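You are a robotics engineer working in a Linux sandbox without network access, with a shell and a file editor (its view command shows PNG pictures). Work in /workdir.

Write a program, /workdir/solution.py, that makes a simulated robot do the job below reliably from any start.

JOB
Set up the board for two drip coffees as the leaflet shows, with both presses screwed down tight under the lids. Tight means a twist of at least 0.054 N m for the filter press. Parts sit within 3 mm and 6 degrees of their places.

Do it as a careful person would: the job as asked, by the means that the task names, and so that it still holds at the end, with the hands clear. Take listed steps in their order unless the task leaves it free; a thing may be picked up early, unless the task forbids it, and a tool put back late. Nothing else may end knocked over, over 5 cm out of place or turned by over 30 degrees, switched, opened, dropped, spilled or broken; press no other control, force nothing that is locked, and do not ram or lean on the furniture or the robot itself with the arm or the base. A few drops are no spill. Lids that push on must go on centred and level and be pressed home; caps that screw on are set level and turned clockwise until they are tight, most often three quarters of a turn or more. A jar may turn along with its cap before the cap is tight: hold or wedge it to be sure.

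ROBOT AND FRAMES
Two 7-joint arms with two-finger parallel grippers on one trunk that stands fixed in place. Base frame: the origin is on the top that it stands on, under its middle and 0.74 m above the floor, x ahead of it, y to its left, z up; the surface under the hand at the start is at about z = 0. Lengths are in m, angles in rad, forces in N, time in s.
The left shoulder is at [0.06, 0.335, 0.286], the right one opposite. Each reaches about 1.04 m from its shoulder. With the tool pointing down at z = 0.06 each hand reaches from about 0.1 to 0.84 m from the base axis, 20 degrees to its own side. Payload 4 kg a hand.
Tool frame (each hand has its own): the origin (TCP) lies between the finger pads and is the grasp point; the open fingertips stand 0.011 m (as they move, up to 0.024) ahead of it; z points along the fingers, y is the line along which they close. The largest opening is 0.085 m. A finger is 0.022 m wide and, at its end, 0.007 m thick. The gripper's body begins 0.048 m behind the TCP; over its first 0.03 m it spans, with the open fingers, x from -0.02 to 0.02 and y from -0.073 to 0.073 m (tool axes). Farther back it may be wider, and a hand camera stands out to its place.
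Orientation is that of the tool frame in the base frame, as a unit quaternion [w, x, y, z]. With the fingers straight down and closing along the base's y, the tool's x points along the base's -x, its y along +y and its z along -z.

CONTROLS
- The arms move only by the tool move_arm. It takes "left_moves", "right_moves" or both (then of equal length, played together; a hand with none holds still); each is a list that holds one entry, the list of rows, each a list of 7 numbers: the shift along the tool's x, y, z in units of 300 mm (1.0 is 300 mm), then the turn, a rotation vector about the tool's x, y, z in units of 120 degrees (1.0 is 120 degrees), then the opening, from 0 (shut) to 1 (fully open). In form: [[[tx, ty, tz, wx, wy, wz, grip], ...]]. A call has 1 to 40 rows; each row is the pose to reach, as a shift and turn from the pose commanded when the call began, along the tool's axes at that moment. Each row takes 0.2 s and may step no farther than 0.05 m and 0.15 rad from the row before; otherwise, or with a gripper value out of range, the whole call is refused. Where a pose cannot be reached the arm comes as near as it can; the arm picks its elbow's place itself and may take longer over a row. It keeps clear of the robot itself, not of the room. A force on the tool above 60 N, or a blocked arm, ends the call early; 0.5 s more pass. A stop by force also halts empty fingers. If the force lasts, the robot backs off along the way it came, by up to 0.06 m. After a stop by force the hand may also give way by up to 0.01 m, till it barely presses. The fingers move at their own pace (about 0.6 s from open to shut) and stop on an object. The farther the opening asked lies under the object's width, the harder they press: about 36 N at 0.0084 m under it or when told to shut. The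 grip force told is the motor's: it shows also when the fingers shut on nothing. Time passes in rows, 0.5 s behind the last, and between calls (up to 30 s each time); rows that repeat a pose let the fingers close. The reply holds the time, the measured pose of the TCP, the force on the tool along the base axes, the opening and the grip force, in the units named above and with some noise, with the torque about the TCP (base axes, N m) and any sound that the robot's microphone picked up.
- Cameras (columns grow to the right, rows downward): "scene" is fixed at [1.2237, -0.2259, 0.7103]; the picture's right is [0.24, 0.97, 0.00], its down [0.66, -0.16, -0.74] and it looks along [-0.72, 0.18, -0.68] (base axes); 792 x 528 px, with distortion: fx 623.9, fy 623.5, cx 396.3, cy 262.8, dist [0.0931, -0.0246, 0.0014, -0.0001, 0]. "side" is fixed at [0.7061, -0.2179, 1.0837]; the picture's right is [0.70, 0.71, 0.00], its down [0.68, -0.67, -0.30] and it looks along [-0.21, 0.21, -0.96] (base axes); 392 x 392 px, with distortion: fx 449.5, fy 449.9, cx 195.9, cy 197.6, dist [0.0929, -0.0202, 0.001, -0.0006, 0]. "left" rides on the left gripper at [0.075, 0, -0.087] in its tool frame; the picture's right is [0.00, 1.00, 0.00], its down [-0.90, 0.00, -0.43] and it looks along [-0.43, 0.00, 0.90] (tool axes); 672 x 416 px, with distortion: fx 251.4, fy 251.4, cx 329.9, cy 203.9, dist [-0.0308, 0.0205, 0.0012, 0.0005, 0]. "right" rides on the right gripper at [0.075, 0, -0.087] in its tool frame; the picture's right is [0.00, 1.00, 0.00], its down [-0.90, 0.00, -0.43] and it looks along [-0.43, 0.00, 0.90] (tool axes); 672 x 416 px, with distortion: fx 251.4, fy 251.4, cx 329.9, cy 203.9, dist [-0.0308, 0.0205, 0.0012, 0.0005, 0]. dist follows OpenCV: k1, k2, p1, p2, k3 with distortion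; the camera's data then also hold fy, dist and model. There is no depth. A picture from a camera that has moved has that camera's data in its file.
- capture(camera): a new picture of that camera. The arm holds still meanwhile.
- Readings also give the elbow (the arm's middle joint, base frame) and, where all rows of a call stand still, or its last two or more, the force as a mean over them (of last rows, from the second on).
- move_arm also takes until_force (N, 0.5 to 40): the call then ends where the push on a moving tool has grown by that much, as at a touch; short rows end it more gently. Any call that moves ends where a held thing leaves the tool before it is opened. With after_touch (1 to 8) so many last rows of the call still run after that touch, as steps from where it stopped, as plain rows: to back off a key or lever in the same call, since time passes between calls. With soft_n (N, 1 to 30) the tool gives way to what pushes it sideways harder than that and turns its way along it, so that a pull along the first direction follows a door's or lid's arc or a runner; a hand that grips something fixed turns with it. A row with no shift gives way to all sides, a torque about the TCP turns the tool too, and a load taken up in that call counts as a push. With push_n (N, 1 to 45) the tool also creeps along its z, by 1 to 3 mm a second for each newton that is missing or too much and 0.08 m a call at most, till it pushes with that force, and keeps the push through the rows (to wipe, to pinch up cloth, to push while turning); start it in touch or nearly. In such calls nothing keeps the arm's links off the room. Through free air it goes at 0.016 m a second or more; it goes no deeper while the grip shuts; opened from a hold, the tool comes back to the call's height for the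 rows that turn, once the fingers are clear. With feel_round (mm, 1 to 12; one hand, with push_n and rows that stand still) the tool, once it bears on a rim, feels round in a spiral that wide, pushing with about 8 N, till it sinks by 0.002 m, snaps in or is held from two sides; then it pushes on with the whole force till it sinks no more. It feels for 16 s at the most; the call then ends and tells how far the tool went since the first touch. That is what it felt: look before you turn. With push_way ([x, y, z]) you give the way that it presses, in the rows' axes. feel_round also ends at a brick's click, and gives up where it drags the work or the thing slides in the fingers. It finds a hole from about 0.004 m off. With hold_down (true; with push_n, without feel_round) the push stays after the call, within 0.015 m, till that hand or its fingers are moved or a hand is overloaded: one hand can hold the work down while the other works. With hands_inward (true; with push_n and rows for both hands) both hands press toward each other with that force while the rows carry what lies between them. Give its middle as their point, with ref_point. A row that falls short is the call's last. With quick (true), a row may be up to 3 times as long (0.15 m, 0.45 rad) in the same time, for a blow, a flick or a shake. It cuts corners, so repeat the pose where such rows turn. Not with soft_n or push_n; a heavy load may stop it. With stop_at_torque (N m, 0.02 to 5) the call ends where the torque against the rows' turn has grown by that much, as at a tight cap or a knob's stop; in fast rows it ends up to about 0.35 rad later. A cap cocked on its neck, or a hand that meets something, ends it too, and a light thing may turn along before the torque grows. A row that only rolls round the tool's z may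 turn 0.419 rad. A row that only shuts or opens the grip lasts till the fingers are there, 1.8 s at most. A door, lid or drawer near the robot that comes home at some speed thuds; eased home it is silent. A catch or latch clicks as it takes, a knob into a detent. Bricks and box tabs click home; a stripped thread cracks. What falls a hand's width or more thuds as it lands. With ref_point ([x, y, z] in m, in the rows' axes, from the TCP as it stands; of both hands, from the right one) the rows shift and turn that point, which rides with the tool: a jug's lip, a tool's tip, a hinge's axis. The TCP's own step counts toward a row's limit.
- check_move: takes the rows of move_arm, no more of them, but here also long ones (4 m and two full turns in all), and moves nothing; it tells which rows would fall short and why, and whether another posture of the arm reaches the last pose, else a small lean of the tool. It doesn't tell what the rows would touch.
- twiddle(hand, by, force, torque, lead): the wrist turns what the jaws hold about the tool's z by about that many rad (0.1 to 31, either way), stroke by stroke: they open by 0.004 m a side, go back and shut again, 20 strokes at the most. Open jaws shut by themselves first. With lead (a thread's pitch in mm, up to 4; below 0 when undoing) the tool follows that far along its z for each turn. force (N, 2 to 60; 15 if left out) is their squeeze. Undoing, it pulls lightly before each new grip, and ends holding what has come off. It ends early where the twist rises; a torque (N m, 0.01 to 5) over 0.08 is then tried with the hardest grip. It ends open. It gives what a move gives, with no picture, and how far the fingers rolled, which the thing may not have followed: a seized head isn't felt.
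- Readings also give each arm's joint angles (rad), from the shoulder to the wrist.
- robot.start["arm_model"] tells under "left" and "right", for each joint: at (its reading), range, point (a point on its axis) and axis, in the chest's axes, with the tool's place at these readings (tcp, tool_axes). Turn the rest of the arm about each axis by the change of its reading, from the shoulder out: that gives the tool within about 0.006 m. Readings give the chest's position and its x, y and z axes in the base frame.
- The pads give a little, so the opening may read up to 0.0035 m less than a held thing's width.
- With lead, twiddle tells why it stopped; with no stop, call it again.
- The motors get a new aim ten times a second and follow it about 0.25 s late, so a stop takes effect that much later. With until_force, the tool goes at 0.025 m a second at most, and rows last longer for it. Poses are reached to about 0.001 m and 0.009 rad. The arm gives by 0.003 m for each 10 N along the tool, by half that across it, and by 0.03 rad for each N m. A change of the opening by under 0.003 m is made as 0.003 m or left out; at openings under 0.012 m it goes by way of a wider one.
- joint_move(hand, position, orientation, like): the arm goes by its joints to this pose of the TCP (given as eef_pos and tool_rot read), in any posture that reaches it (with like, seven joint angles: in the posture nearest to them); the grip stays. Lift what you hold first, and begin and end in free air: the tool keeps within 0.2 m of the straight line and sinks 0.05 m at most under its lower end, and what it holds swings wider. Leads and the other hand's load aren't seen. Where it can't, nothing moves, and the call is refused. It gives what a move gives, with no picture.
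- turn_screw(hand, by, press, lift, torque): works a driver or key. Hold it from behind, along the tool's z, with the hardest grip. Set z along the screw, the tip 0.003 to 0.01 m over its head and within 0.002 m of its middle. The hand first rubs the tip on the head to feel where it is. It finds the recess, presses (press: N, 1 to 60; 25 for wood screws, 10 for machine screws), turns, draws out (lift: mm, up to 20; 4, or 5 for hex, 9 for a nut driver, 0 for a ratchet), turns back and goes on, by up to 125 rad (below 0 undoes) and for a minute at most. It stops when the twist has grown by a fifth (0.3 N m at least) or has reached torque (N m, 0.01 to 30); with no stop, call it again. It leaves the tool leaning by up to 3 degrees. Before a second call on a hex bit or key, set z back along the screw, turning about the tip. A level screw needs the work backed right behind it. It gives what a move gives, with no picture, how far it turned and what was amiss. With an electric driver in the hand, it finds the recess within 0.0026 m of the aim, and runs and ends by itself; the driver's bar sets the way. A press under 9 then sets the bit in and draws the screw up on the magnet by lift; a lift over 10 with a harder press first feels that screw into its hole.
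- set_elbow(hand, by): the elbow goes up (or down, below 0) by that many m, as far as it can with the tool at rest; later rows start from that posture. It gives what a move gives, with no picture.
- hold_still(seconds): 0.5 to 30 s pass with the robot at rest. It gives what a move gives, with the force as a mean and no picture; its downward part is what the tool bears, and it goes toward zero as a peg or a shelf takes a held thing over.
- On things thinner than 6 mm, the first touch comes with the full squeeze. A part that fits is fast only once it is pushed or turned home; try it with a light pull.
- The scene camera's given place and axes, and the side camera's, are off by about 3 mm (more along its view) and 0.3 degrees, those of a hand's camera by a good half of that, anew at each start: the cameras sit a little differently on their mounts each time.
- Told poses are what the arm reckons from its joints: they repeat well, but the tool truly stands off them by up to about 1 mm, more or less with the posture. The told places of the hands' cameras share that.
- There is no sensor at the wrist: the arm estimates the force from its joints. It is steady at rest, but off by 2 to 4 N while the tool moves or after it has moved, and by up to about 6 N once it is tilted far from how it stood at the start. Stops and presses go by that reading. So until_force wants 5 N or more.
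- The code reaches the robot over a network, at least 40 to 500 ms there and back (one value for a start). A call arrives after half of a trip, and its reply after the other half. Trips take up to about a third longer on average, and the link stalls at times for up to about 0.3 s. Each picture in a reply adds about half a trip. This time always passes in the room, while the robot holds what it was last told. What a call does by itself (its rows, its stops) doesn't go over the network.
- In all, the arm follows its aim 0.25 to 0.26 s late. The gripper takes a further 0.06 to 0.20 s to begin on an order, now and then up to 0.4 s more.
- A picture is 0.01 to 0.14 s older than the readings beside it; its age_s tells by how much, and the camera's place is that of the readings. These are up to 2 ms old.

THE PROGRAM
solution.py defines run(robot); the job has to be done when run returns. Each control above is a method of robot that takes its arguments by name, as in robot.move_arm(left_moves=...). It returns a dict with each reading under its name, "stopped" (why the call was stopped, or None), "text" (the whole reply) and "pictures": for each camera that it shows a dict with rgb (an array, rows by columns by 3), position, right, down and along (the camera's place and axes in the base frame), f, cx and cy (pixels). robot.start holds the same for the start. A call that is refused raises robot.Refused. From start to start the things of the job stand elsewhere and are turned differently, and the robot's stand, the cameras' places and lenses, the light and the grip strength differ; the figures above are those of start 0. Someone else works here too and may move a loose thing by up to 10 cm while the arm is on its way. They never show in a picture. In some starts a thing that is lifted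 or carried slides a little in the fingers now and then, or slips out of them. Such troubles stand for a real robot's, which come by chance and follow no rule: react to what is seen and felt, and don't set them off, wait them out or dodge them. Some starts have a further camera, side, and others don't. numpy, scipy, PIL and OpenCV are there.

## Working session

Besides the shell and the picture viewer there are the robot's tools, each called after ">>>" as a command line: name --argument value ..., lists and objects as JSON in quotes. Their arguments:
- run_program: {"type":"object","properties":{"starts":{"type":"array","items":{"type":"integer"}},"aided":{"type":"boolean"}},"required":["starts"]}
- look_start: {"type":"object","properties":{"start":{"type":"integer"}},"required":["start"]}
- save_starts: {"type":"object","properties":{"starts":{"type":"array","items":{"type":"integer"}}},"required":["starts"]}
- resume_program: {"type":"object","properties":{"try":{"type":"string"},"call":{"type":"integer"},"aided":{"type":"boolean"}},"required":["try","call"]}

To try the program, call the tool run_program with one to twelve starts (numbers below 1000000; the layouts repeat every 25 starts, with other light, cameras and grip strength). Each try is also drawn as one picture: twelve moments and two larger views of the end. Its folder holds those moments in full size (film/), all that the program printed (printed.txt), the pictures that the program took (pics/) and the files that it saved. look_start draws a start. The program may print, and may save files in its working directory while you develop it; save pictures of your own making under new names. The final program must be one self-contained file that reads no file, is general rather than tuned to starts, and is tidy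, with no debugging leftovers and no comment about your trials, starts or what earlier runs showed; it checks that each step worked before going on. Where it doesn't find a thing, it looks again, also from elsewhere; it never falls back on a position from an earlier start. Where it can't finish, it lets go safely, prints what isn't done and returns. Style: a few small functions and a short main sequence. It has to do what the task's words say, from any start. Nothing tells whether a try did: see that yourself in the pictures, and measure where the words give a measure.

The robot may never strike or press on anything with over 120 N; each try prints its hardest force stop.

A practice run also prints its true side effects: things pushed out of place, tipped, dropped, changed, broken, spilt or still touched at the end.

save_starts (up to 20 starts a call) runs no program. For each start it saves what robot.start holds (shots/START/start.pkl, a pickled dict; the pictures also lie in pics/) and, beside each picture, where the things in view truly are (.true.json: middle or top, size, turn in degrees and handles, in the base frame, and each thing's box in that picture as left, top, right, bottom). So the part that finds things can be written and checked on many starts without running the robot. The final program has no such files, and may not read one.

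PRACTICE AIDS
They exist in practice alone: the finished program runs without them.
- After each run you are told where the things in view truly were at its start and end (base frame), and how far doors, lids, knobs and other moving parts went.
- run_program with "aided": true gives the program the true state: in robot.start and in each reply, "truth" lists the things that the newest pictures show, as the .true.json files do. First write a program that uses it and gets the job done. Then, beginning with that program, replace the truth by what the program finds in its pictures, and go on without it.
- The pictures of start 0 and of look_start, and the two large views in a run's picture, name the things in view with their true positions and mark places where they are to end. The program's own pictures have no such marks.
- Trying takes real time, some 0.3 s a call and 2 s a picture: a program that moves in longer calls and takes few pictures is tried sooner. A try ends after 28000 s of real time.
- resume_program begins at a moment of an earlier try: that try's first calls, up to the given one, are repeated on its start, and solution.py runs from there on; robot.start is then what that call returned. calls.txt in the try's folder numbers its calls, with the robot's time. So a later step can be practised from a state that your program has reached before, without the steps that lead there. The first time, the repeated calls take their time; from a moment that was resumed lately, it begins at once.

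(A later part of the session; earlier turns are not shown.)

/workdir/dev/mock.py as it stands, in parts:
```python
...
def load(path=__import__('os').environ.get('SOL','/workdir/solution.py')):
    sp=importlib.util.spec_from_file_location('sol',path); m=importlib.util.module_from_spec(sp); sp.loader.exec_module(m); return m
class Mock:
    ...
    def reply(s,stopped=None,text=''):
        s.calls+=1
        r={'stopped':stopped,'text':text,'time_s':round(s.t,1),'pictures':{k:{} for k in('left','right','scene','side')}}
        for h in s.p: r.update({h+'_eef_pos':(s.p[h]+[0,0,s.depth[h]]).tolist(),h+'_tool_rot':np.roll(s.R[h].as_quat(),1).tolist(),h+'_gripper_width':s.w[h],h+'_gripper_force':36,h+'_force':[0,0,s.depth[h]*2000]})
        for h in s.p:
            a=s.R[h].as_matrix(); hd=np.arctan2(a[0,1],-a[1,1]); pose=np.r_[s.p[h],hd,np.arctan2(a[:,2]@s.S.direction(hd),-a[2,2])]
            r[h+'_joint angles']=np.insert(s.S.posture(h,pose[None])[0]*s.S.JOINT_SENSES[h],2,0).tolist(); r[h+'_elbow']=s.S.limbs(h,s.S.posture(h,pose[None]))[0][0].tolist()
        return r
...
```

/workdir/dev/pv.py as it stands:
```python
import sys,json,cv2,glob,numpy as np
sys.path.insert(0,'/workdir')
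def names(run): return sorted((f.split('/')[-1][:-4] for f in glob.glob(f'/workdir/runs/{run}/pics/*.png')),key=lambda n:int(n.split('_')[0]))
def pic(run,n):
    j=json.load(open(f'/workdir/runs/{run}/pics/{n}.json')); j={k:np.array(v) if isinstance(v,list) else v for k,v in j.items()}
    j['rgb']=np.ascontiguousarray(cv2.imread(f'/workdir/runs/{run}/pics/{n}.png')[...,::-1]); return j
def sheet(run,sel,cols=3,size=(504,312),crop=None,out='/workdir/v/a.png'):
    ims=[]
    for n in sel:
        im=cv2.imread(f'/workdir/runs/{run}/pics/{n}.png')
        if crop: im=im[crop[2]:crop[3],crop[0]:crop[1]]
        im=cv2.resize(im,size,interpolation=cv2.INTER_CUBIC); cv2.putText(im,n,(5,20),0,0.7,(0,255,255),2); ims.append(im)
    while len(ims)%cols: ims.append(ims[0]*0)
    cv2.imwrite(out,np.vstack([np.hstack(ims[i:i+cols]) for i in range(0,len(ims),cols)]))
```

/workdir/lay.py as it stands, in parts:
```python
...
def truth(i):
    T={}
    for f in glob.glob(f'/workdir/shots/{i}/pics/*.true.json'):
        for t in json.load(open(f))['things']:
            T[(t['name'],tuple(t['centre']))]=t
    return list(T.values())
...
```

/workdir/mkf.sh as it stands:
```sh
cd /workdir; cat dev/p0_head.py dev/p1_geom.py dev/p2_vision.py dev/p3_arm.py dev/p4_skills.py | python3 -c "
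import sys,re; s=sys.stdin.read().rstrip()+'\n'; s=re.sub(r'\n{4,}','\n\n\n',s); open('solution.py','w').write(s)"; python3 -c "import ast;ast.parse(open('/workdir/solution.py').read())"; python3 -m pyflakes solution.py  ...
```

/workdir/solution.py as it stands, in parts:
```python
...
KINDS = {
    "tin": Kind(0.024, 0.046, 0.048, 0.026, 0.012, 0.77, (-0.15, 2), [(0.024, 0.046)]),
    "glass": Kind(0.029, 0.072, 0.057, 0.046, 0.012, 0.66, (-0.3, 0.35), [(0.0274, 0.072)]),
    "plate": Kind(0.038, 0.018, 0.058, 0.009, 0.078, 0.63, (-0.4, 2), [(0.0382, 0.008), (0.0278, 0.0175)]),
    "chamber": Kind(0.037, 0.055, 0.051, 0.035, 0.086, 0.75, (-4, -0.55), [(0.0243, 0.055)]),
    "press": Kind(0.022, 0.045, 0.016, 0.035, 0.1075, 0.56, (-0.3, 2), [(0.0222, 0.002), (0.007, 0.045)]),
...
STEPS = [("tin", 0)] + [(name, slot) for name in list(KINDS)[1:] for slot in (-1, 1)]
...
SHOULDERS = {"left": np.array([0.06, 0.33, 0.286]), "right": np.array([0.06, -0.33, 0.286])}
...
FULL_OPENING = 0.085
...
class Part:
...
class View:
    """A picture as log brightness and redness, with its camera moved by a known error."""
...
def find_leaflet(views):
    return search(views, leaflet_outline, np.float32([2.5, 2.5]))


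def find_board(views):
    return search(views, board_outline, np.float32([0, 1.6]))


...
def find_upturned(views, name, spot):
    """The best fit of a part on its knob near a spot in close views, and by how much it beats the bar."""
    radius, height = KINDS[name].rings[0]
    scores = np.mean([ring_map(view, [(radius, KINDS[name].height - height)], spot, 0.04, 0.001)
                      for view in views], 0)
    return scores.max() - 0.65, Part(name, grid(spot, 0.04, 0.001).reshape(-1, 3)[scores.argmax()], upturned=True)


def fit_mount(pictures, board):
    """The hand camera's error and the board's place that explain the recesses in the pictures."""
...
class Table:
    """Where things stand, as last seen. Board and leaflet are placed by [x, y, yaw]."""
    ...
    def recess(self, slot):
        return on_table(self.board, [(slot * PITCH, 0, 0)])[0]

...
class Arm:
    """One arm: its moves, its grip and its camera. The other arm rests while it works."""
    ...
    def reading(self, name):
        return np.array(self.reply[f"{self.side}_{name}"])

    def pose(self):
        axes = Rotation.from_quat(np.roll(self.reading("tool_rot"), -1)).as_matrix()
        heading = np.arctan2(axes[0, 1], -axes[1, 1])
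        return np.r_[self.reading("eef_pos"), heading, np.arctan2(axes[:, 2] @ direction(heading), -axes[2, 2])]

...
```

```bash
cd /workdir && cat lay.py | head -20; cat > dev/mkrig.py <<'E'
"""mkrig.py RUN 'python lines run after table/main exist'  -> solution.py with a rig for resumes"""
import sys,subprocess; sys.path.insert(0,'/workdir/dev'); sys.path.insert(0,'/workdir')
subprocess.run('sh /workdir/mkf.sh',shell=True)
from pv import *
import solution as S
from lay import truth
run=sys.argv[1]; ns=names(run); first=[n for n in ns if not n.startswith('000')]
side=first[0].split('_')[1]
views=[S.View(pic(run,n)) for n in first[:3] if n==first[0] or n[-4:] in('cene','side')]
leaflet,board=S.find_leaflet(views),S.find_board(views)
own=[n for n in first[1:] if n.endswith(side)][:6]
mount,board=S.fit_mount([pic(run,n) for n in own],board)
free=[[*t['centre'][:2],0] for t in truth(int(run.split('start')[1])%25) if t['name'].split()[-1] in S.KINDS]
print(side,leaflet.round(3),board.round(4),mount.round(4))
body='\n'.join('    '+l for l in sys.argv[2].strip().split('\n'))
open('/workdir/solution.py','a').write(f'''

def run(robot):
    np.set_printoptions(precision=4,suppress=True,linewidth=200)
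    table=Table(np.array({leaflet.tolist()}),np.array({board.tolist()}),[np.zeros(3),*SHOULDERS.values(),*np.array({free})])
    L,R=Arm(robot,'left',table),Arm(robot,'right',table); L.other,R.other=R,L
    main={side[0].upper()}; main.mount=np.array({mount.tolist()})
    def built(n,last_checked=True):
        for name,slot in STEPS[:n]: table.parts.append(Part(name,table.recess(slot)+[0,0,KINDS[name].seat],table.board[2],slot=slot,checked=True))
        table.parts[-1].checked=last_checked
    def trace(name):
        f=globals()[name]
        def g(*a,**k):
            print(round(max(L.reply['time_s'],R.reply['time_s'])),name,[x for x in a if isinstance(x,(Part,str,int))]); r=f(*a,**k)
            if name in('pick','sits_well','examine'): print('   ->',r if name!='examine' else [p for p in table.parts if p.fallen or p.upturned])
            return r
        globals()[name]=g
    for n in 'pick sits_well examine sweep set_aside seat survey stand_up follow_board'.split(): trace(n)
    for A in (L,R):
        A.opening=min(float(A.reading('gripper_width')),FULL_OPENING)
        if A.pose()[2]>0.6: A.resting,A.rest_pose=True,A.pose()
{body}
''')
E
grep -n "" runs/047_start122/calls.txt | sed -n 520,660p | awk '{printf "%s %s %s | ", $1,$2,$4} END {print ""}' | sed 's/[0-9]*://g'
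```

```text
import json,glob,pickle,numpy as np
def truth(i):
    T={}
    for f in glob.glob(f'/workdir/shots/{i}/pics/*.true.json'):
        for t in json.load(open(f))['things']:
            T[(t['name'],tuple(t['centre']))]=t
    return list(T.values())
if __name__=='__main__':
  for i in range(40):
    T=truth(i); s=pickle.load(open(f'shots/{i}/start.pkl','rb'))
    print(i,len(T),list(s['pictures']),'scene',s['pictures']['scene']['position'], s['left_eef_pos'],s['right_eef_pos'])
    print('    ',' '.join(f"{t['name'].split()[-1][:5]}({t['centre'][0]:.2f},{t['centre'][1]:.2f}"+(f",{t['yaw']:.0f})" if t['name'].split()[-1] in('board','leaflet') else ')') for t in sorted(T,key=lambda t:t['name'])))
  S={}
  for i in range(40):
    for t in truth(i): S.setdefault(t['name'],set()).add(tuple(t['size']))
  print(S)
520 838.9 move_arm | 521 840.1 move_arm | 522 842.0 move_arm | 523 843.2 move_arm | 524 843.5 check_move | 525 843.9 capture | 526 846.3 move_arm | 527 846.6 check_move | 528 847.7 move_arm | 529 848.0 capture | 530 849.2 move_arm | 531 853.1 move_arm | 532 853.4 capture | 533 855.3 move_arm | 534 857.2 move_arm | 535 858.4 move_arm | 536 858.7 check_move | 537 859.0 capture | 538 860.6 move_arm | 539 860.9 check_move | 540 862.1 move_arm | 541 863.5 move_arm | 542 867.6 move_arm | 543 868.8 move_arm | 544 870.1 move_arm | 545 871.9 move_arm | 546 873.1 move_arm | 547 873.4 check_move | 548 873.8 capture | 549 877.1 joint_move | 550 878.7 move_arm | 551 878.9 check_move | 552 880.0 move_arm | 553 880.3 capture | 554 881.5 move_arm | 555 885.4 move_arm | 556 885.6 capture | 557 887.3 move_arm | 558 889.1 move_arm | 559 890.4 move_arm | 560 891.7 move_arm | 561 892.7 move_arm | 562 895.1 joint_move | 563 897.4 joint_move | 564 897.7 check_move | 565 899.4 move_arm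 | 566 899.7 capture | 567 902.6 joint_move | 568 902.9 check_move | 569 903.2 capture | 570 906.3 joint_move | 571 906.6 check_move | 572 906.9 capture | 573 909.2 joint_move | 574 909.5 check_move | 575 909.8 capture | 576 913.3 joint_move | 577 913.6 check_move | 578 917.1 joint_move | 579 920.6 joint_move | 580 921.0 check_move | 581 921.3 capture | 582 925.0 joint_move | 583 925.2 check_move | 584 925.6 capture | 585 927.9 joint_move | 586 930.0 joint_move | 587 930.3 check_move | 588 930.7 capture | 589 933.4 joint_move | 590 933.7 check_move | 591 934.0 capture | 592 937.5 capture | 593 937.9 capture | 594 946.2 joint_move | 595 949.3 joint_move | 596 949.7 check_move | 597 952.4 joint_move | 598 955.0 joint_move | 599 955.4 check_move | 600 955.7 capture | 601 958.9 joint_move | 602 959.2 check_move | 603 959.6 capture | 604 961.9 joint_move | 605 964.1 joint_move | 606 964.4 check_move | 607 964.7 capture | 608 968.1 joint_move | 609 968.5 check_move | 610 968.8 capture | 611 972.3 joint_move | 612 974.9 joint_move | 613 975.2 check_move | 614 978.1 joint_move | 615 980.8 joint_move | 616 981.1 check_move | 617 981.4 capture | 618 984.4 joint_move | 619 984.8 check_move | 620 985.1 capture | 621 988.5 joint_move | 622 988.8 check_move | 623 989.2 capture | 624 992.7 joint_move | 625 993.0 check_move | 626 993.3 capture | 627 996.8 capture | 628 997.2 capture | 629 1006.2 joint_move | 630 1008.6 joint_move | 631 1009.0 check_move | 632 1012.2 joint_move | 633 1015.4 joint_move | 634 1015.7 check_move | 635 1016.0 capture | 636 1018.8 joint_move | 637 1019.1 check_move | 638 1019.4 capture | 639 1022.8 joint_move | 640 1023.0 check_move | 641 1023.4 capture | 642 1026.2 joint_move | 643 1026.6 check_move | 644 1026.9 capture | 645 1029.2 joint_move | 646 1032.0 joint_move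 | 647 1032.3 check_move | 648 1036.4 joint_move | 649 1040.5 joint_move | 650 1040.8 check_move | 651 1041.2 capture | 652 1045.9 joint_move | 653 1046.3 check_move | 654 1046.6 capture | 655 1049.5 joint_move | 656 1049.8 check_move | 657 1050.1 capture | 658 1053.5 joint_move | 659 1053.8 check_move | 660 1054.1 capture | 
```

```bash
cd /workdir && timeout 300 python3 dev/mkrig.py 047_start122 '
built(7)
try:
    persist(survey,main)
    for slot in (-1,1):
        def task(main):
            fetch(main,"press"); seat(main,slot)
        persist(task,main)
except Trouble as t: print("FAILED",t)
main.rest()
' && tail -32 solution.py && python3 -m pyflakes solution.py
```

```text
right [ 0.604  0.292 -0.132] [ 0.487  -0.174   0.7048] [ 0.0006  0.0012 -0.0036 -0.0023 -0.0015 -0.0001]
    with suppress(Trouble, robot.Refused):
        main.rest()


def run(robot):
    np.set_printoptions(precision=4,suppress=True,linewidth=200)
    table=Table(np.array([0.6043010000000001, 0.29227970000000003, -0.1318908877991496]),np.array([0.48698032257554225, -0.1740197734670254, 0.7048418952952553]),[np.zeros(3),*SHOULDERS.values(),*np.array([[0.404, 0.063, 0], [0.17, -0.139, 0], [0.294, 0.104, 0], [0.3, -0.003, 0], [0.708, -0.026, 0], [0.728, -0.208, 0], [0.628, 0.107, 0], [0.945, -0.202, 0], [0.531, 0.033, 0], [0.523, 0.112, 0], [0.859, 0.0, 0]])])
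    L,R=Arm(robot,'left',table),Arm(robot,'right',table); L.other,R.other=R,L
    main=R; main.mount=np.array([0.0006098997397232469, 0.0012149671190944628, -0.003605083568429907, -0.002292802907233157, -0.0014527307278390772, -0.00011560932593827067])
    def built(n,last_checked=True):
        for name,slot in STEPS[:n]: table.parts.append(Part(name,table.recess(slot)+[0,0,KINDS[name].seat],table.board[2],slot=slot,checked=True))
        table.parts[-1].checked=last_checked
    def trace(name):
        f=globals()[name]
        def g(*a,**k):
            print(round(max(L.reply['time_s'],R.reply['time_s'])),name,[x for x in a if isinstance(x,(Part,str,int))]); r=f(*a,**k)
            if name in('pick','sits_well','examine'): print('   ->',r if name!='examine' else [p for p in table.parts if p.fallen or p.upturned])
            return r
        globals()[name]=g
    for n in 'pick sits_well examine sweep set_aside seat survey stand_up follow_board'.split(): trace(n)
    for A in (L,R):
        A.opening=min(float(A.reading('gripper_width')),FULL_OPENING)
        if A.pose()[2]>0.6: A.resting,A.rest_pose=True,A.pose()
    built(7)
    try:
        persist(survey,main)
        for slot in (-1,1):
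            def task(main):
                fetch(main,"press"); seat(main,slot)
            persist(task,main)
    except Trouble as t: print("FAILED",t)
    main.rest()
python3.13: No module named pyflakes
```

>>> resume_program --try "047_start122" --call 563

```text
start 122: the program ran to its end; ended at 2800 s after 2068 calls; force stops 0; side effects: none; picture: runs/048_start122/film.png
truly, at the start (base frame, m): coffee serving board middle [0.488, -0.175, 0.01], turned -140.0 degrees; coffee glass middle [0.404, 0.063, 0.036], turned 119.0 degrees; drip plate middle [0.17, -0.139, 0.009], turned -152.0 degrees; filter chamber middle [0.294, 0.104, 0.028], turned -93.0 degrees; filter lid middle [0.3, -0.003, 0.017], turned -117.0 degrees; coffee glass middle [0.708, -0.026, 0.036], turned 114.0 degrees; drip plate middle [0.728, -0.208, 0.009], turned 101.0 degrees; filter chamber middle [0.628, 0.107, 0.028], turned 148.0 degrees; filter lid middle [0.945, -0.202, 0.017], turned 165.0 degrees; condensed milk tin middle [0.531, 0.033, 0.023], turned 55.0 degrees; filter press middle [0.523, 0.112, 0.023], turned -148.0 degrees; filter press middle [0.859, 0.0, 0.023], turned 103.0 degrees; drip coffee leaflet middle [0.604, 0.296, 0.133], turned -8.0 degrees
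truly, at the end (base frame, m): coffee serving board middle [0.488, -0.175, 0.01], turned -140.0 degrees; coffee glass middle [0.423, -0.23, 0.048], turned 121.0 degrees; drip plate middle [0.551, -0.12, 0.087], turned 156.0 degrees; filter chamber middle [0.422, -0.23, 0.114], turned -139.0 degrees; filter lid middle [0.3, -0.003, 0.017], turned -117.0 degrees; coffee glass middle [0.552, -0.12, 0.048], turned 112.0 degrees; drip plate middle [0.422, -0.23, 0.087], turned 106.0 degrees; filter chamber middle [0.552, -0.12, 0.114], turned 37.0 degrees; filter lid middle [0.945, -0.202, 0.017], turned 165.0 degrees; condensed milk tin middle [0.487, -0.175, 0.035], turned 16.0 degrees; filter press middle [0.557, 0.134, 0.023], turned 32.0 degrees; filter press middle [0.859, 0.0, 0.023], turned 103.0 degrees
897 survey []
1058 pick [Part(name='press', foot=array([0.5587, 0.1496, 0.    ]), yaw=0.0, fallen=False, upturned=False, slot=None, checked=False, turned=0.0, strained=0.0)]
   -> False
1080 examine []
   -> []
Trouble: a press is not where it was
1140 survey []
1300 pick [Part(name='press', foot=array([0.557 , 0.1504, 0.    ]), yaw=0.0, fallen=False, upturned=False, slot=None, checked=False, turned=0.0, strained=0.0)]
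   -> False
1323 examine []
   -> []
Trouble: a press is not where it was
1382 survey []
1544 pick [Part(name='press', foot=array([0.5571, 0.1499, 0.    ]), yaw=0.0, fallen=False, upturned=False, slot=None, checked=False, turned=0.0, strained=0.0)]
   -> False
1567 examine []
   -> []
Trouble: a press is not where it was
1624 survey []
1782 pick [Part(name='press', foot=array([0.5579, 0.1499, 0.    ]), yaw=0.0, fallen=False, upturned=False, slot=None, checked=False, turned=0.0, strained=0.0)]
   -> False
1804 examine []
   -> []
Trouble: a press is not where it was
1865 survey []
2028 pick [Part(name='press', foot=array([0.558 , 0.1499, 0.    ]), yaw=0.0, fallen=False, upturned=False, slot=None, checked=False, turned=0.0, strained=0.0)]
   -> False
2051 examine []
   -> []
Trouble: a press is not where it was
2112 survey []
2210 pick [Part(name='press', foot=array([0.5594, 0.1505, 0.    ]), yaw=0.0, fallen=False, upturned=False, slot=None, checked=False, turned=0.0, strained=0.0)]
   -> False
2233 examine []
   -> []
Trouble: a press is not where it was
2293 survey []
2461 pick [Part(name='press', foot=array([0.5592, 0.1501, 0.    ]), yaw=0.0, fallen=False, upturned=False, slot=None, checked=False, turned=0.0, strained=0.0)]
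   -> False
2483 examine []
   -> []
Trouble: a press is not where it was
2543 survey []
2709 pick [Part(name='press', foot=array([0.5592, 0.15  , 0.    ]), yaw=0.0, fallen=False, upturned=False, slot=None, checked=False, turned=0.0, strained=0.0)]
   -> False
2731 examine []
   -> []
Trouble: a press is not where it was
FAILED there was too much trouble
```

```bash
cd /workdir && sh mkf.sh && grep -n "def examine" -A16 solution.py && timeout 300 python3 - <<'E'
import sys; sys.path.insert(0,'dev')
from pv import *
import solution as S
r='048_start122'; ns=names(r); print(len(ns), ns[:60])
groups=[]
for n in ns:
    if n[-4:] in('cene','side'): continue
    j=json.load(open(f'runs/{r}/pics/{n}.json')); q=np.array(j['position'])+0.26*np.array(j['along'])
    if abs(q[2])<0.002:
        if groups and np.linalg.norm(groups[-1][0]-q)<0.004 and len(groups[-1][1])<3: groups[-1][1].append(n)
        else: groups.append((q,[n]))
for q,g in groups:
    v=[S.View(pic(r,n)) for n in g]; q[2]=0
    m,p=S.find_upturned(v,'press',q); print(g,q.round(3),round(m,2),p.foot.round(3))
E
```

```text
859:def examine(main, spot):
860-    """Look at a spot from close by for a part that the table lacks, standing or fallen over."""
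861-    table = main.table
862-    arm = min(main, main.other, key=lambda arm: abs(np.linalg.norm(spot - SHOULDERS[arm.side]) - 0.6))
863-    views = overlooks(arm, [(spot, turn) for turn in (-0.8, 0, 0.8)], 0.26)
864-    add_parts(table, [s for view in views for s in sightings(view, spot[2])], 0.25)
865-    for find, names in ((find_fallen, FALLS), (find_upturned, ("press", "lid"))):
866-        fits = [find(views, name, spot) for name in names if views and table.lacks(name)]
867-        margin, part = max(fits, key=lambda fit: fit[0], default=(0, None))
868-        if margin > 0 and table.could_bear(part.foot, 0.005):
869-            table.parts.append(part)
870-
871-
872-def find_again(main, part):
873-    """Look for a part that may have moved a little."""
874-    main.table.parts.remove(part)
875-    examine(main, part.foot)
192 ['621_right', '624_right', '627_right', '630_right', '635_left', '638_left', '642_left', '645_left', '652_right', '655_right', '658_right', '661_right', '665_left', '668_left', '672_left', '681_left', '694_right', '697_right', '700_right', '704_right', '708_left', '711_left', '714_left', '723_left', '731_right', '893_right', '896_right', '899_right', '902_right', '906_left', '910_left', '914_left', '923_left', '929_right', '932_right', '936_right', '939_right', '943_left', '946_left', '949_left', '953_left', '965_right', '968_right', '971_right', '974_right', '978_left', '981_left', '984_left', '987_left', '996_right', '1157_right', '1160_right', '1163_right', '1166_right', '1170_left', '1173_left', '1177_left', '1180_left', '1186_right', '1189_right']
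['2010_right'] [0.534 0.126 0.   ] 0.06 [0.557 0.136 0.   ]
```

```bash
cd /workdir && timeout 300 python3 dev/mkrig.py 047_start122 '
built(7)
main.rest()
def twice(task):
    for attempt in range(3):
        try:
            if attempt: free_hands(main); survey(main)
            return task()
        except (Trouble,robot.Refused) as t: print("Trouble:",t)
    raise Trouble("gave up")
try:
    survey(main)
    for slot in (-1,1):
        twice(lambda:(fetch(main,"press"),seat(main,slot)))
except Trouble as t: print("FAILED",t)
main.rest()
' && python3 -c "import ast;ast.parse(open('solution.py').read())"
```

```text
right [ 0.604  0.292 -0.132] [ 0.487  -0.174   0.7048] [ 0.0006  0.0012 -0.0036 -0.0023 -0.0015 -0.0001]
```

>>> resume_program --try "047_start122" --call 563

```text
start 122: the program ran to its end; ended at 1607 s after 388 calls; force stops 0; side effects: none; picture: runs/049_start122/film.png
truly, at the start (base frame, m): coffee serving board middle [0.488, -0.175, 0.01], turned -140.0 degrees; coffee glass middle [0.404, 0.063, 0.036], turned 119.0 degrees; drip plate middle [0.17, -0.139, 0.009], turned -152.0 degrees; filter chamber middle [0.294, 0.104, 0.028], turned -93.0 degrees; filter lid middle [0.3, -0.003, 0.017], turned -117.0 degrees; coffee glass middle [0.708, -0.026, 0.036], turned 114.0 degrees; drip plate middle [0.728, -0.208, 0.009], turned 101.0 degrees; filter chamber middle [0.628, 0.107, 0.028], turned 148.0 degrees; filter lid middle [0.945, -0.202, 0.017], turned 165.0 degrees; condensed milk tin middle [0.531, 0.033, 0.023], turned 55.0 degrees; filter press middle [0.523, 0.112, 0.023], turned -148.0 degrees; filter press middle [0.859, 0.0, 0.023], turned 103.0 degrees; drip coffee leaflet middle [0.604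, 0.296, 0.133], turned -8.0 degrees
truly, at the end (base frame, m): coffee serving board middle [0.488, -0.175, 0.01], turned -140.0 degrees; coffee glass middle [0.423, -0.23, 0.048], turned 121.0 degrees; drip plate middle [0.552, -0.12, 0.087], turned 156.0 degrees; filter chamber middle [0.423, -0.23, 0.114], turned -139.0 degrees; filter lid middle [0.3, -0.003, 0.017], turned -117.0 degrees; coffee glass middle [0.552, -0.12, 0.048], turned 112.0 degrees; drip plate middle [0.423, -0.23, 0.087], turned 106.0 degrees; filter chamber middle [0.552, -0.12, 0.114], turned 38.0 degrees; filter lid middle [0.945, -0.202, 0.017], turned 165.0 degrees; condensed milk tin middle [0.487, -0.175, 0.035], turned 16.0 degrees; filter press middle [0.552, -0.12, 0.13], turned -115.0 degrees; filter press middle [0.423, -0.23, 0.13], turned 94.0 degrees
904 survey []
1003 pick [Part(name='press', foot=array([0.5611, 0.1507, 0.    ]), yaw=0.0, fallen=False, upturned=False, slot=None, checked=False, turned=0.0, strained=0.0)]
   -> False
1027 examine []
   -> [Part(name='press', foot=array([0.5591, 0.1337, 0.    ]), yaw=0.0, fallen=False, upturned=True, slot=None, checked=False, turned=0.0, strained=0.0)]
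1060 pick [Part(name='press', foot=array([0.8602, 0.0013, 0.    ]), yaw=0.0, fallen=False, upturned=False, slot=None, checked=False, turned=0.0, strained=0.0)]
   -> True
1089 set_aside []
1112 pick [Part(name='press', foot=array([0.1276, 0.1324, 0.    ]), yaw=np.float64(1.0331311576567077), fallen=False, upturned=False, slot=None, checked=False, turned=0.0, strained=0.0)]
   -> True
1128 seat [-1]
1150 sweep [Part(name='press', foot=array([0.5591, 0.1337, 0.    ]), yaw=0.0, fallen=False, upturned=True, slot=None, checked=False, turned=0.0, strained=0.0)]
1171 examine []
   -> [Part(name='press', foot=array([0.6034, 0.0883, 0.    ]), yaw=np.float64(5.506967143782138), fallen=True, upturned=False, slot=None, checked=False, turned=0.0, strained=0.0)]
1201 pick [Part(name='press', foot=array([0.6034, 0.0883, 0.    ]), yaw=np.float64(5.506967143782138), fallen=True, upturned=False, slot=None, checked=False, turned=0.0, strained=0.0)]
   -> True
1232 stand_up []
1232 set_aside []
1258 pick [Part(name='press', foot=array([0.1573, 0.1284, 0.    ]), yaw=np.float64(1.361610244627904), fallen=False, upturned=False, slot=None, checked=False, turned=0.0, strained=0.0)]
   -> True
1286 seat [1]
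Trouble: the right arm was stopped on its way
1292 survey []
1448 examine []
   -> [Part(name='press', foot=array([0.3048, 0.0951, 0.    ]), yaw=np.float64(0.44301877559829883), fallen=True, upturned=False, slot=None, checked=False, turned=0.0, strained=0.0)]
1490 pick [Part(name='press', foot=array([0.3048, 0.0951, 0.    ]), yaw=np.float64(0.44301877559829883), fallen=True, upturned=False, slot=None, checked=False, turned=0.0, strained=0.0)]
   -> True
1520 stand_up []
1520 set_aside []
1544 pick [Part(name='press', foot=array([0.452 , 0.0547, 0.    ]), yaw=np.float64(-4.253922134884816), fallen=False, upturned=False, slot=None, checked=False, turned=0.0, strained=0.0)]
   -> True
1582 seat [1]
```

```bash
cd /workdir && timeout 300 python3 dev/mkrig.py 047_start115 '
built(2)
A=main
def show(tag):
    r=robot.capture(camera=A.side)
    print(tag,"tcp",A.pose(),"w",A.reading("gripper_width"),"F",A.reading("force"),A.reply.get("stopped"),[(t["centre"],t.get("tilt")) for t in r.get("truth",[]) if "glass" in t["name"]])
A.opening=0; goal=A.aim-UP*0.017; print("recess",table.recess(1))
show("before")
A.move(goal-UP*0.012,step=0.0015,until_force=6); show("down"); print("miss",A.pose()-goal)
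miss=A.pose()-goal
A.move(A.aim+np.r_[-miss[:2],0,0,0],step=0.001); show("centred")
A.grip(0.079); show("open")
A.go(goal+UP*HOVER,step=0.02); show("up")
table.parts.append(Part("glass",table.recess(1)+[0,0,0.012],slot=1))
main.rest()
try:
    survey(main)
    install(main)
    print("open",table.open_steps()[:2])
except (Trouble,robot.Refused) as t: print("FAILED",t)
main.rest()
' && python3 -c "import ast;ast.parse(open('solution.py').read())"
```

```text
right [ 0.577 -0.08  -2.346] [0.2719 0.2195 2.5135] [ 0.0005 -0.0005 -0.0011 -0.0026 -0.0028 -0.0002]
```

>>> resume_program --try "047_start115" --call 200 --aided true

```text
start 115: the program ran to its end; ended at 512 s after 100 calls; force stops 0; side effects: none; picture: runs/050_start115/film.png
truly, at the start (base frame, m): coffee serving board middle [0.273, 0.22, 0.01], turned 144.0 degrees; coffee glass middle [0.578, 0.358, 0.036], turned 8.0 degrees; drip plate middle [0.517, 0.532, 0.009], turned 148.0 degrees; filter chamber middle [0.67, 0.538, 0.028], turned -43.0 degrees; filter lid middle [0.358, 0.35, 0.017], turned 152.0 degrees; coffee glass middle [0.227, -0.001, 0.036], turned 125.0 degrees; drip plate middle [0.05, 0.153, 0.009], turned 101.0 degrees; filter chamber middle [0.176, -0.111, 0.028], turned 59.0 degrees; filter lid middle [-0.028, -0.142, 0.017], turned 2.0 degrees; condensed milk tin middle [0.643, 0.242, 0.023], turned 9.0 degrees; filter press middle [0.654, 0.424, 0.023], turned -180.0 degrees; filter press middle [0.354, -0.054, 0.023], turned 162.0 degrees; drip coffee leaflet middle [0.58, -0.087, 0.133], turned -134.0 degrees
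truly, at the end (base frame, m): coffee serving board middle [0.272, 0.22, 0.01], turned 144.0 degrees; coffee glass middle [0.203, 0.271, 0.048], turned -31.0 degrees; drip plate middle [0.517, 0.532, 0.009], turned 148.0 degrees; filter chamber middle [0.67, 0.538, 0.028], turned -43.0 degrees; filter lid middle [0.358, 0.35, 0.017], turned 152.0 degrees; coffee glass middle [0.341, 0.171, 0.048], turned 156.0 degrees; drip plate middle [0.05, 0.153, 0.009], turned 101.0 degrees; filter chamber middle [0.176, -0.111, 0.028], turned 59.0 degrees; filter lid middle [-0.028, -0.142, 0.017], turned 2.0 degrees; condensed milk tin middle [0.273, 0.221, 0.035], turned 2.0 degrees; filter press middle [0.654, 0.424, 0.023], turned -180.0 degrees; filter press middle [0.354, -0.054, 0.023], turned 162.0 degrees
recess [0.2031 0.2695 0.    ]
before tcp [ 0.2036  0.2699  0.0945  1.6358 -0.0029] w 0.0564 F [-1.7  0.1 -0.6] None [([0.205, 0.271, 0.069], 3), ([0.341, 0.171, 0.048], 0)]
down tcp [ 0.2032  0.2696  0.0799  1.6358 -0.0057] w 0.0564 F [-0.4  0.1 -1.1] stopped in row 14 (right hand): the force on the tool changed by as much as was asked; the commanded pose now lies on the row's line, as far along as the tool got [([0.205, 0.271, 0.055], 3), ([0.341, 0.171, 0.048], 0)]
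miss [-0.0004 -0.0003  0.0024 -0.     -0.0027]
centred tcp [ 0.2044  0.2704  0.0814  1.6358 -0.0029] w 0.0564 F [-0.1  0.9 -2.6] None [([0.206, 0.272, 0.055], 3), ([0.341, 0.171, 0.048], 0)]
open tcp [ 0.2043  0.2704  0.0815  1.6358 -0.0029] w 0.0796 F [-0.1  1.  -1.6] None [([0.201, 0.269, 0.052], 11), ([0.341, 0.171, 0.048], 0)]
up tcp [ 0.2032  0.2697  0.169   1.6358 -0.0029] w 0.0796 F [-1.5 -0.9  0.4] None [([0.201, 0.269, 0.052], 11), ([0.341, 0.171, 0.048], 0)]
367 survey []
412 sits_well [Part(name='glass', foot=array([0.2031, 0.2695, 0.012 ]), yaw=0.0, fallen=False, upturned=False, slot=1, checked=False, turned=0.0, strained=0.0)]
   -> False
437 pick [Part(name='glass', foot=array([0.1955, 0.2648, 0.012 ]), yaw=0.0, fallen=False, upturned=False, slot=1, checked=False, turned=0.0, strained=0.0)]
   -> True
452 set_aside []
470 pick [Part(name='glass', foot=array([0.1815, 0.0447, 0.    ]), yaw=np.float64(-0.3297558100969473), fallen=False, upturned=False, slot=None, checked=False, turned=0.0, strained=0.0)]
   -> True
484 seat [1]
503 sits_well [Part(name='glass', foot=array([0.2029, 0.2696, 0.012 ]), yaw=np.float64(0.04959937091426547), fallen=False, upturned=False, slot=1, checked=False, turned=0.0, strained=0.0)]
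   -> True
open [('plate', -1), ('plate', 1)]
```

```bash
cd /workdir && sh mkf.sh && cp solution.py final_v3.py && tail -25 solution.py && timeout 300 python3 dev/mock.py 7
```

```text
    """Both arms and a first idea of the table. Return the arm that suits the board best."""
    views = [View(picture) for picture in robot.start["pictures"].values()]
    free_points = [np.zeros(3), *SHOULDERS.values()] + [np.array(robot.start[f"{s}_eef_pos"]) for s in SHOULDERS]
    table = Table(find_leaflet(views), find_board(views), free_points)
    left, right = Arm(robot, "left", table), Arm(robot, "right", table)
    left.other, right.other = right, left
    ends = np.array([table.recess(-1), table.recess(1)])
    return min(left, right, key=lambda arm: abs(np.hypot(*(ends - SHOULDERS[arm.side])[:, :2].T) - 0.47).max())


def run(robot):
    main = set_up(robot)
    try:
        main.other.unfold()
        main.unfold()
        persist(calibrate, main)
        persist(survey, main)
        while main.table.open_steps():
            persist(install, main)
    except (Trouble, robot.Refused) as trouble:
        print(f"Stopped, as {trouble}. Not done:", ", ".join(name for name, _ in main.table.open_steps()))
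        with suppress(Trouble, robot.Refused):
            free_hands(main)
    with suppress(Trouble, robot.Refused):
        main.rest()
7 sim 1116 calls 970 10s ti:r10 ch:r0 pr:r0 li:l10 li:l-30 {'lroll3.8'} slips 0 done 11 [1440, 1440]
     
```

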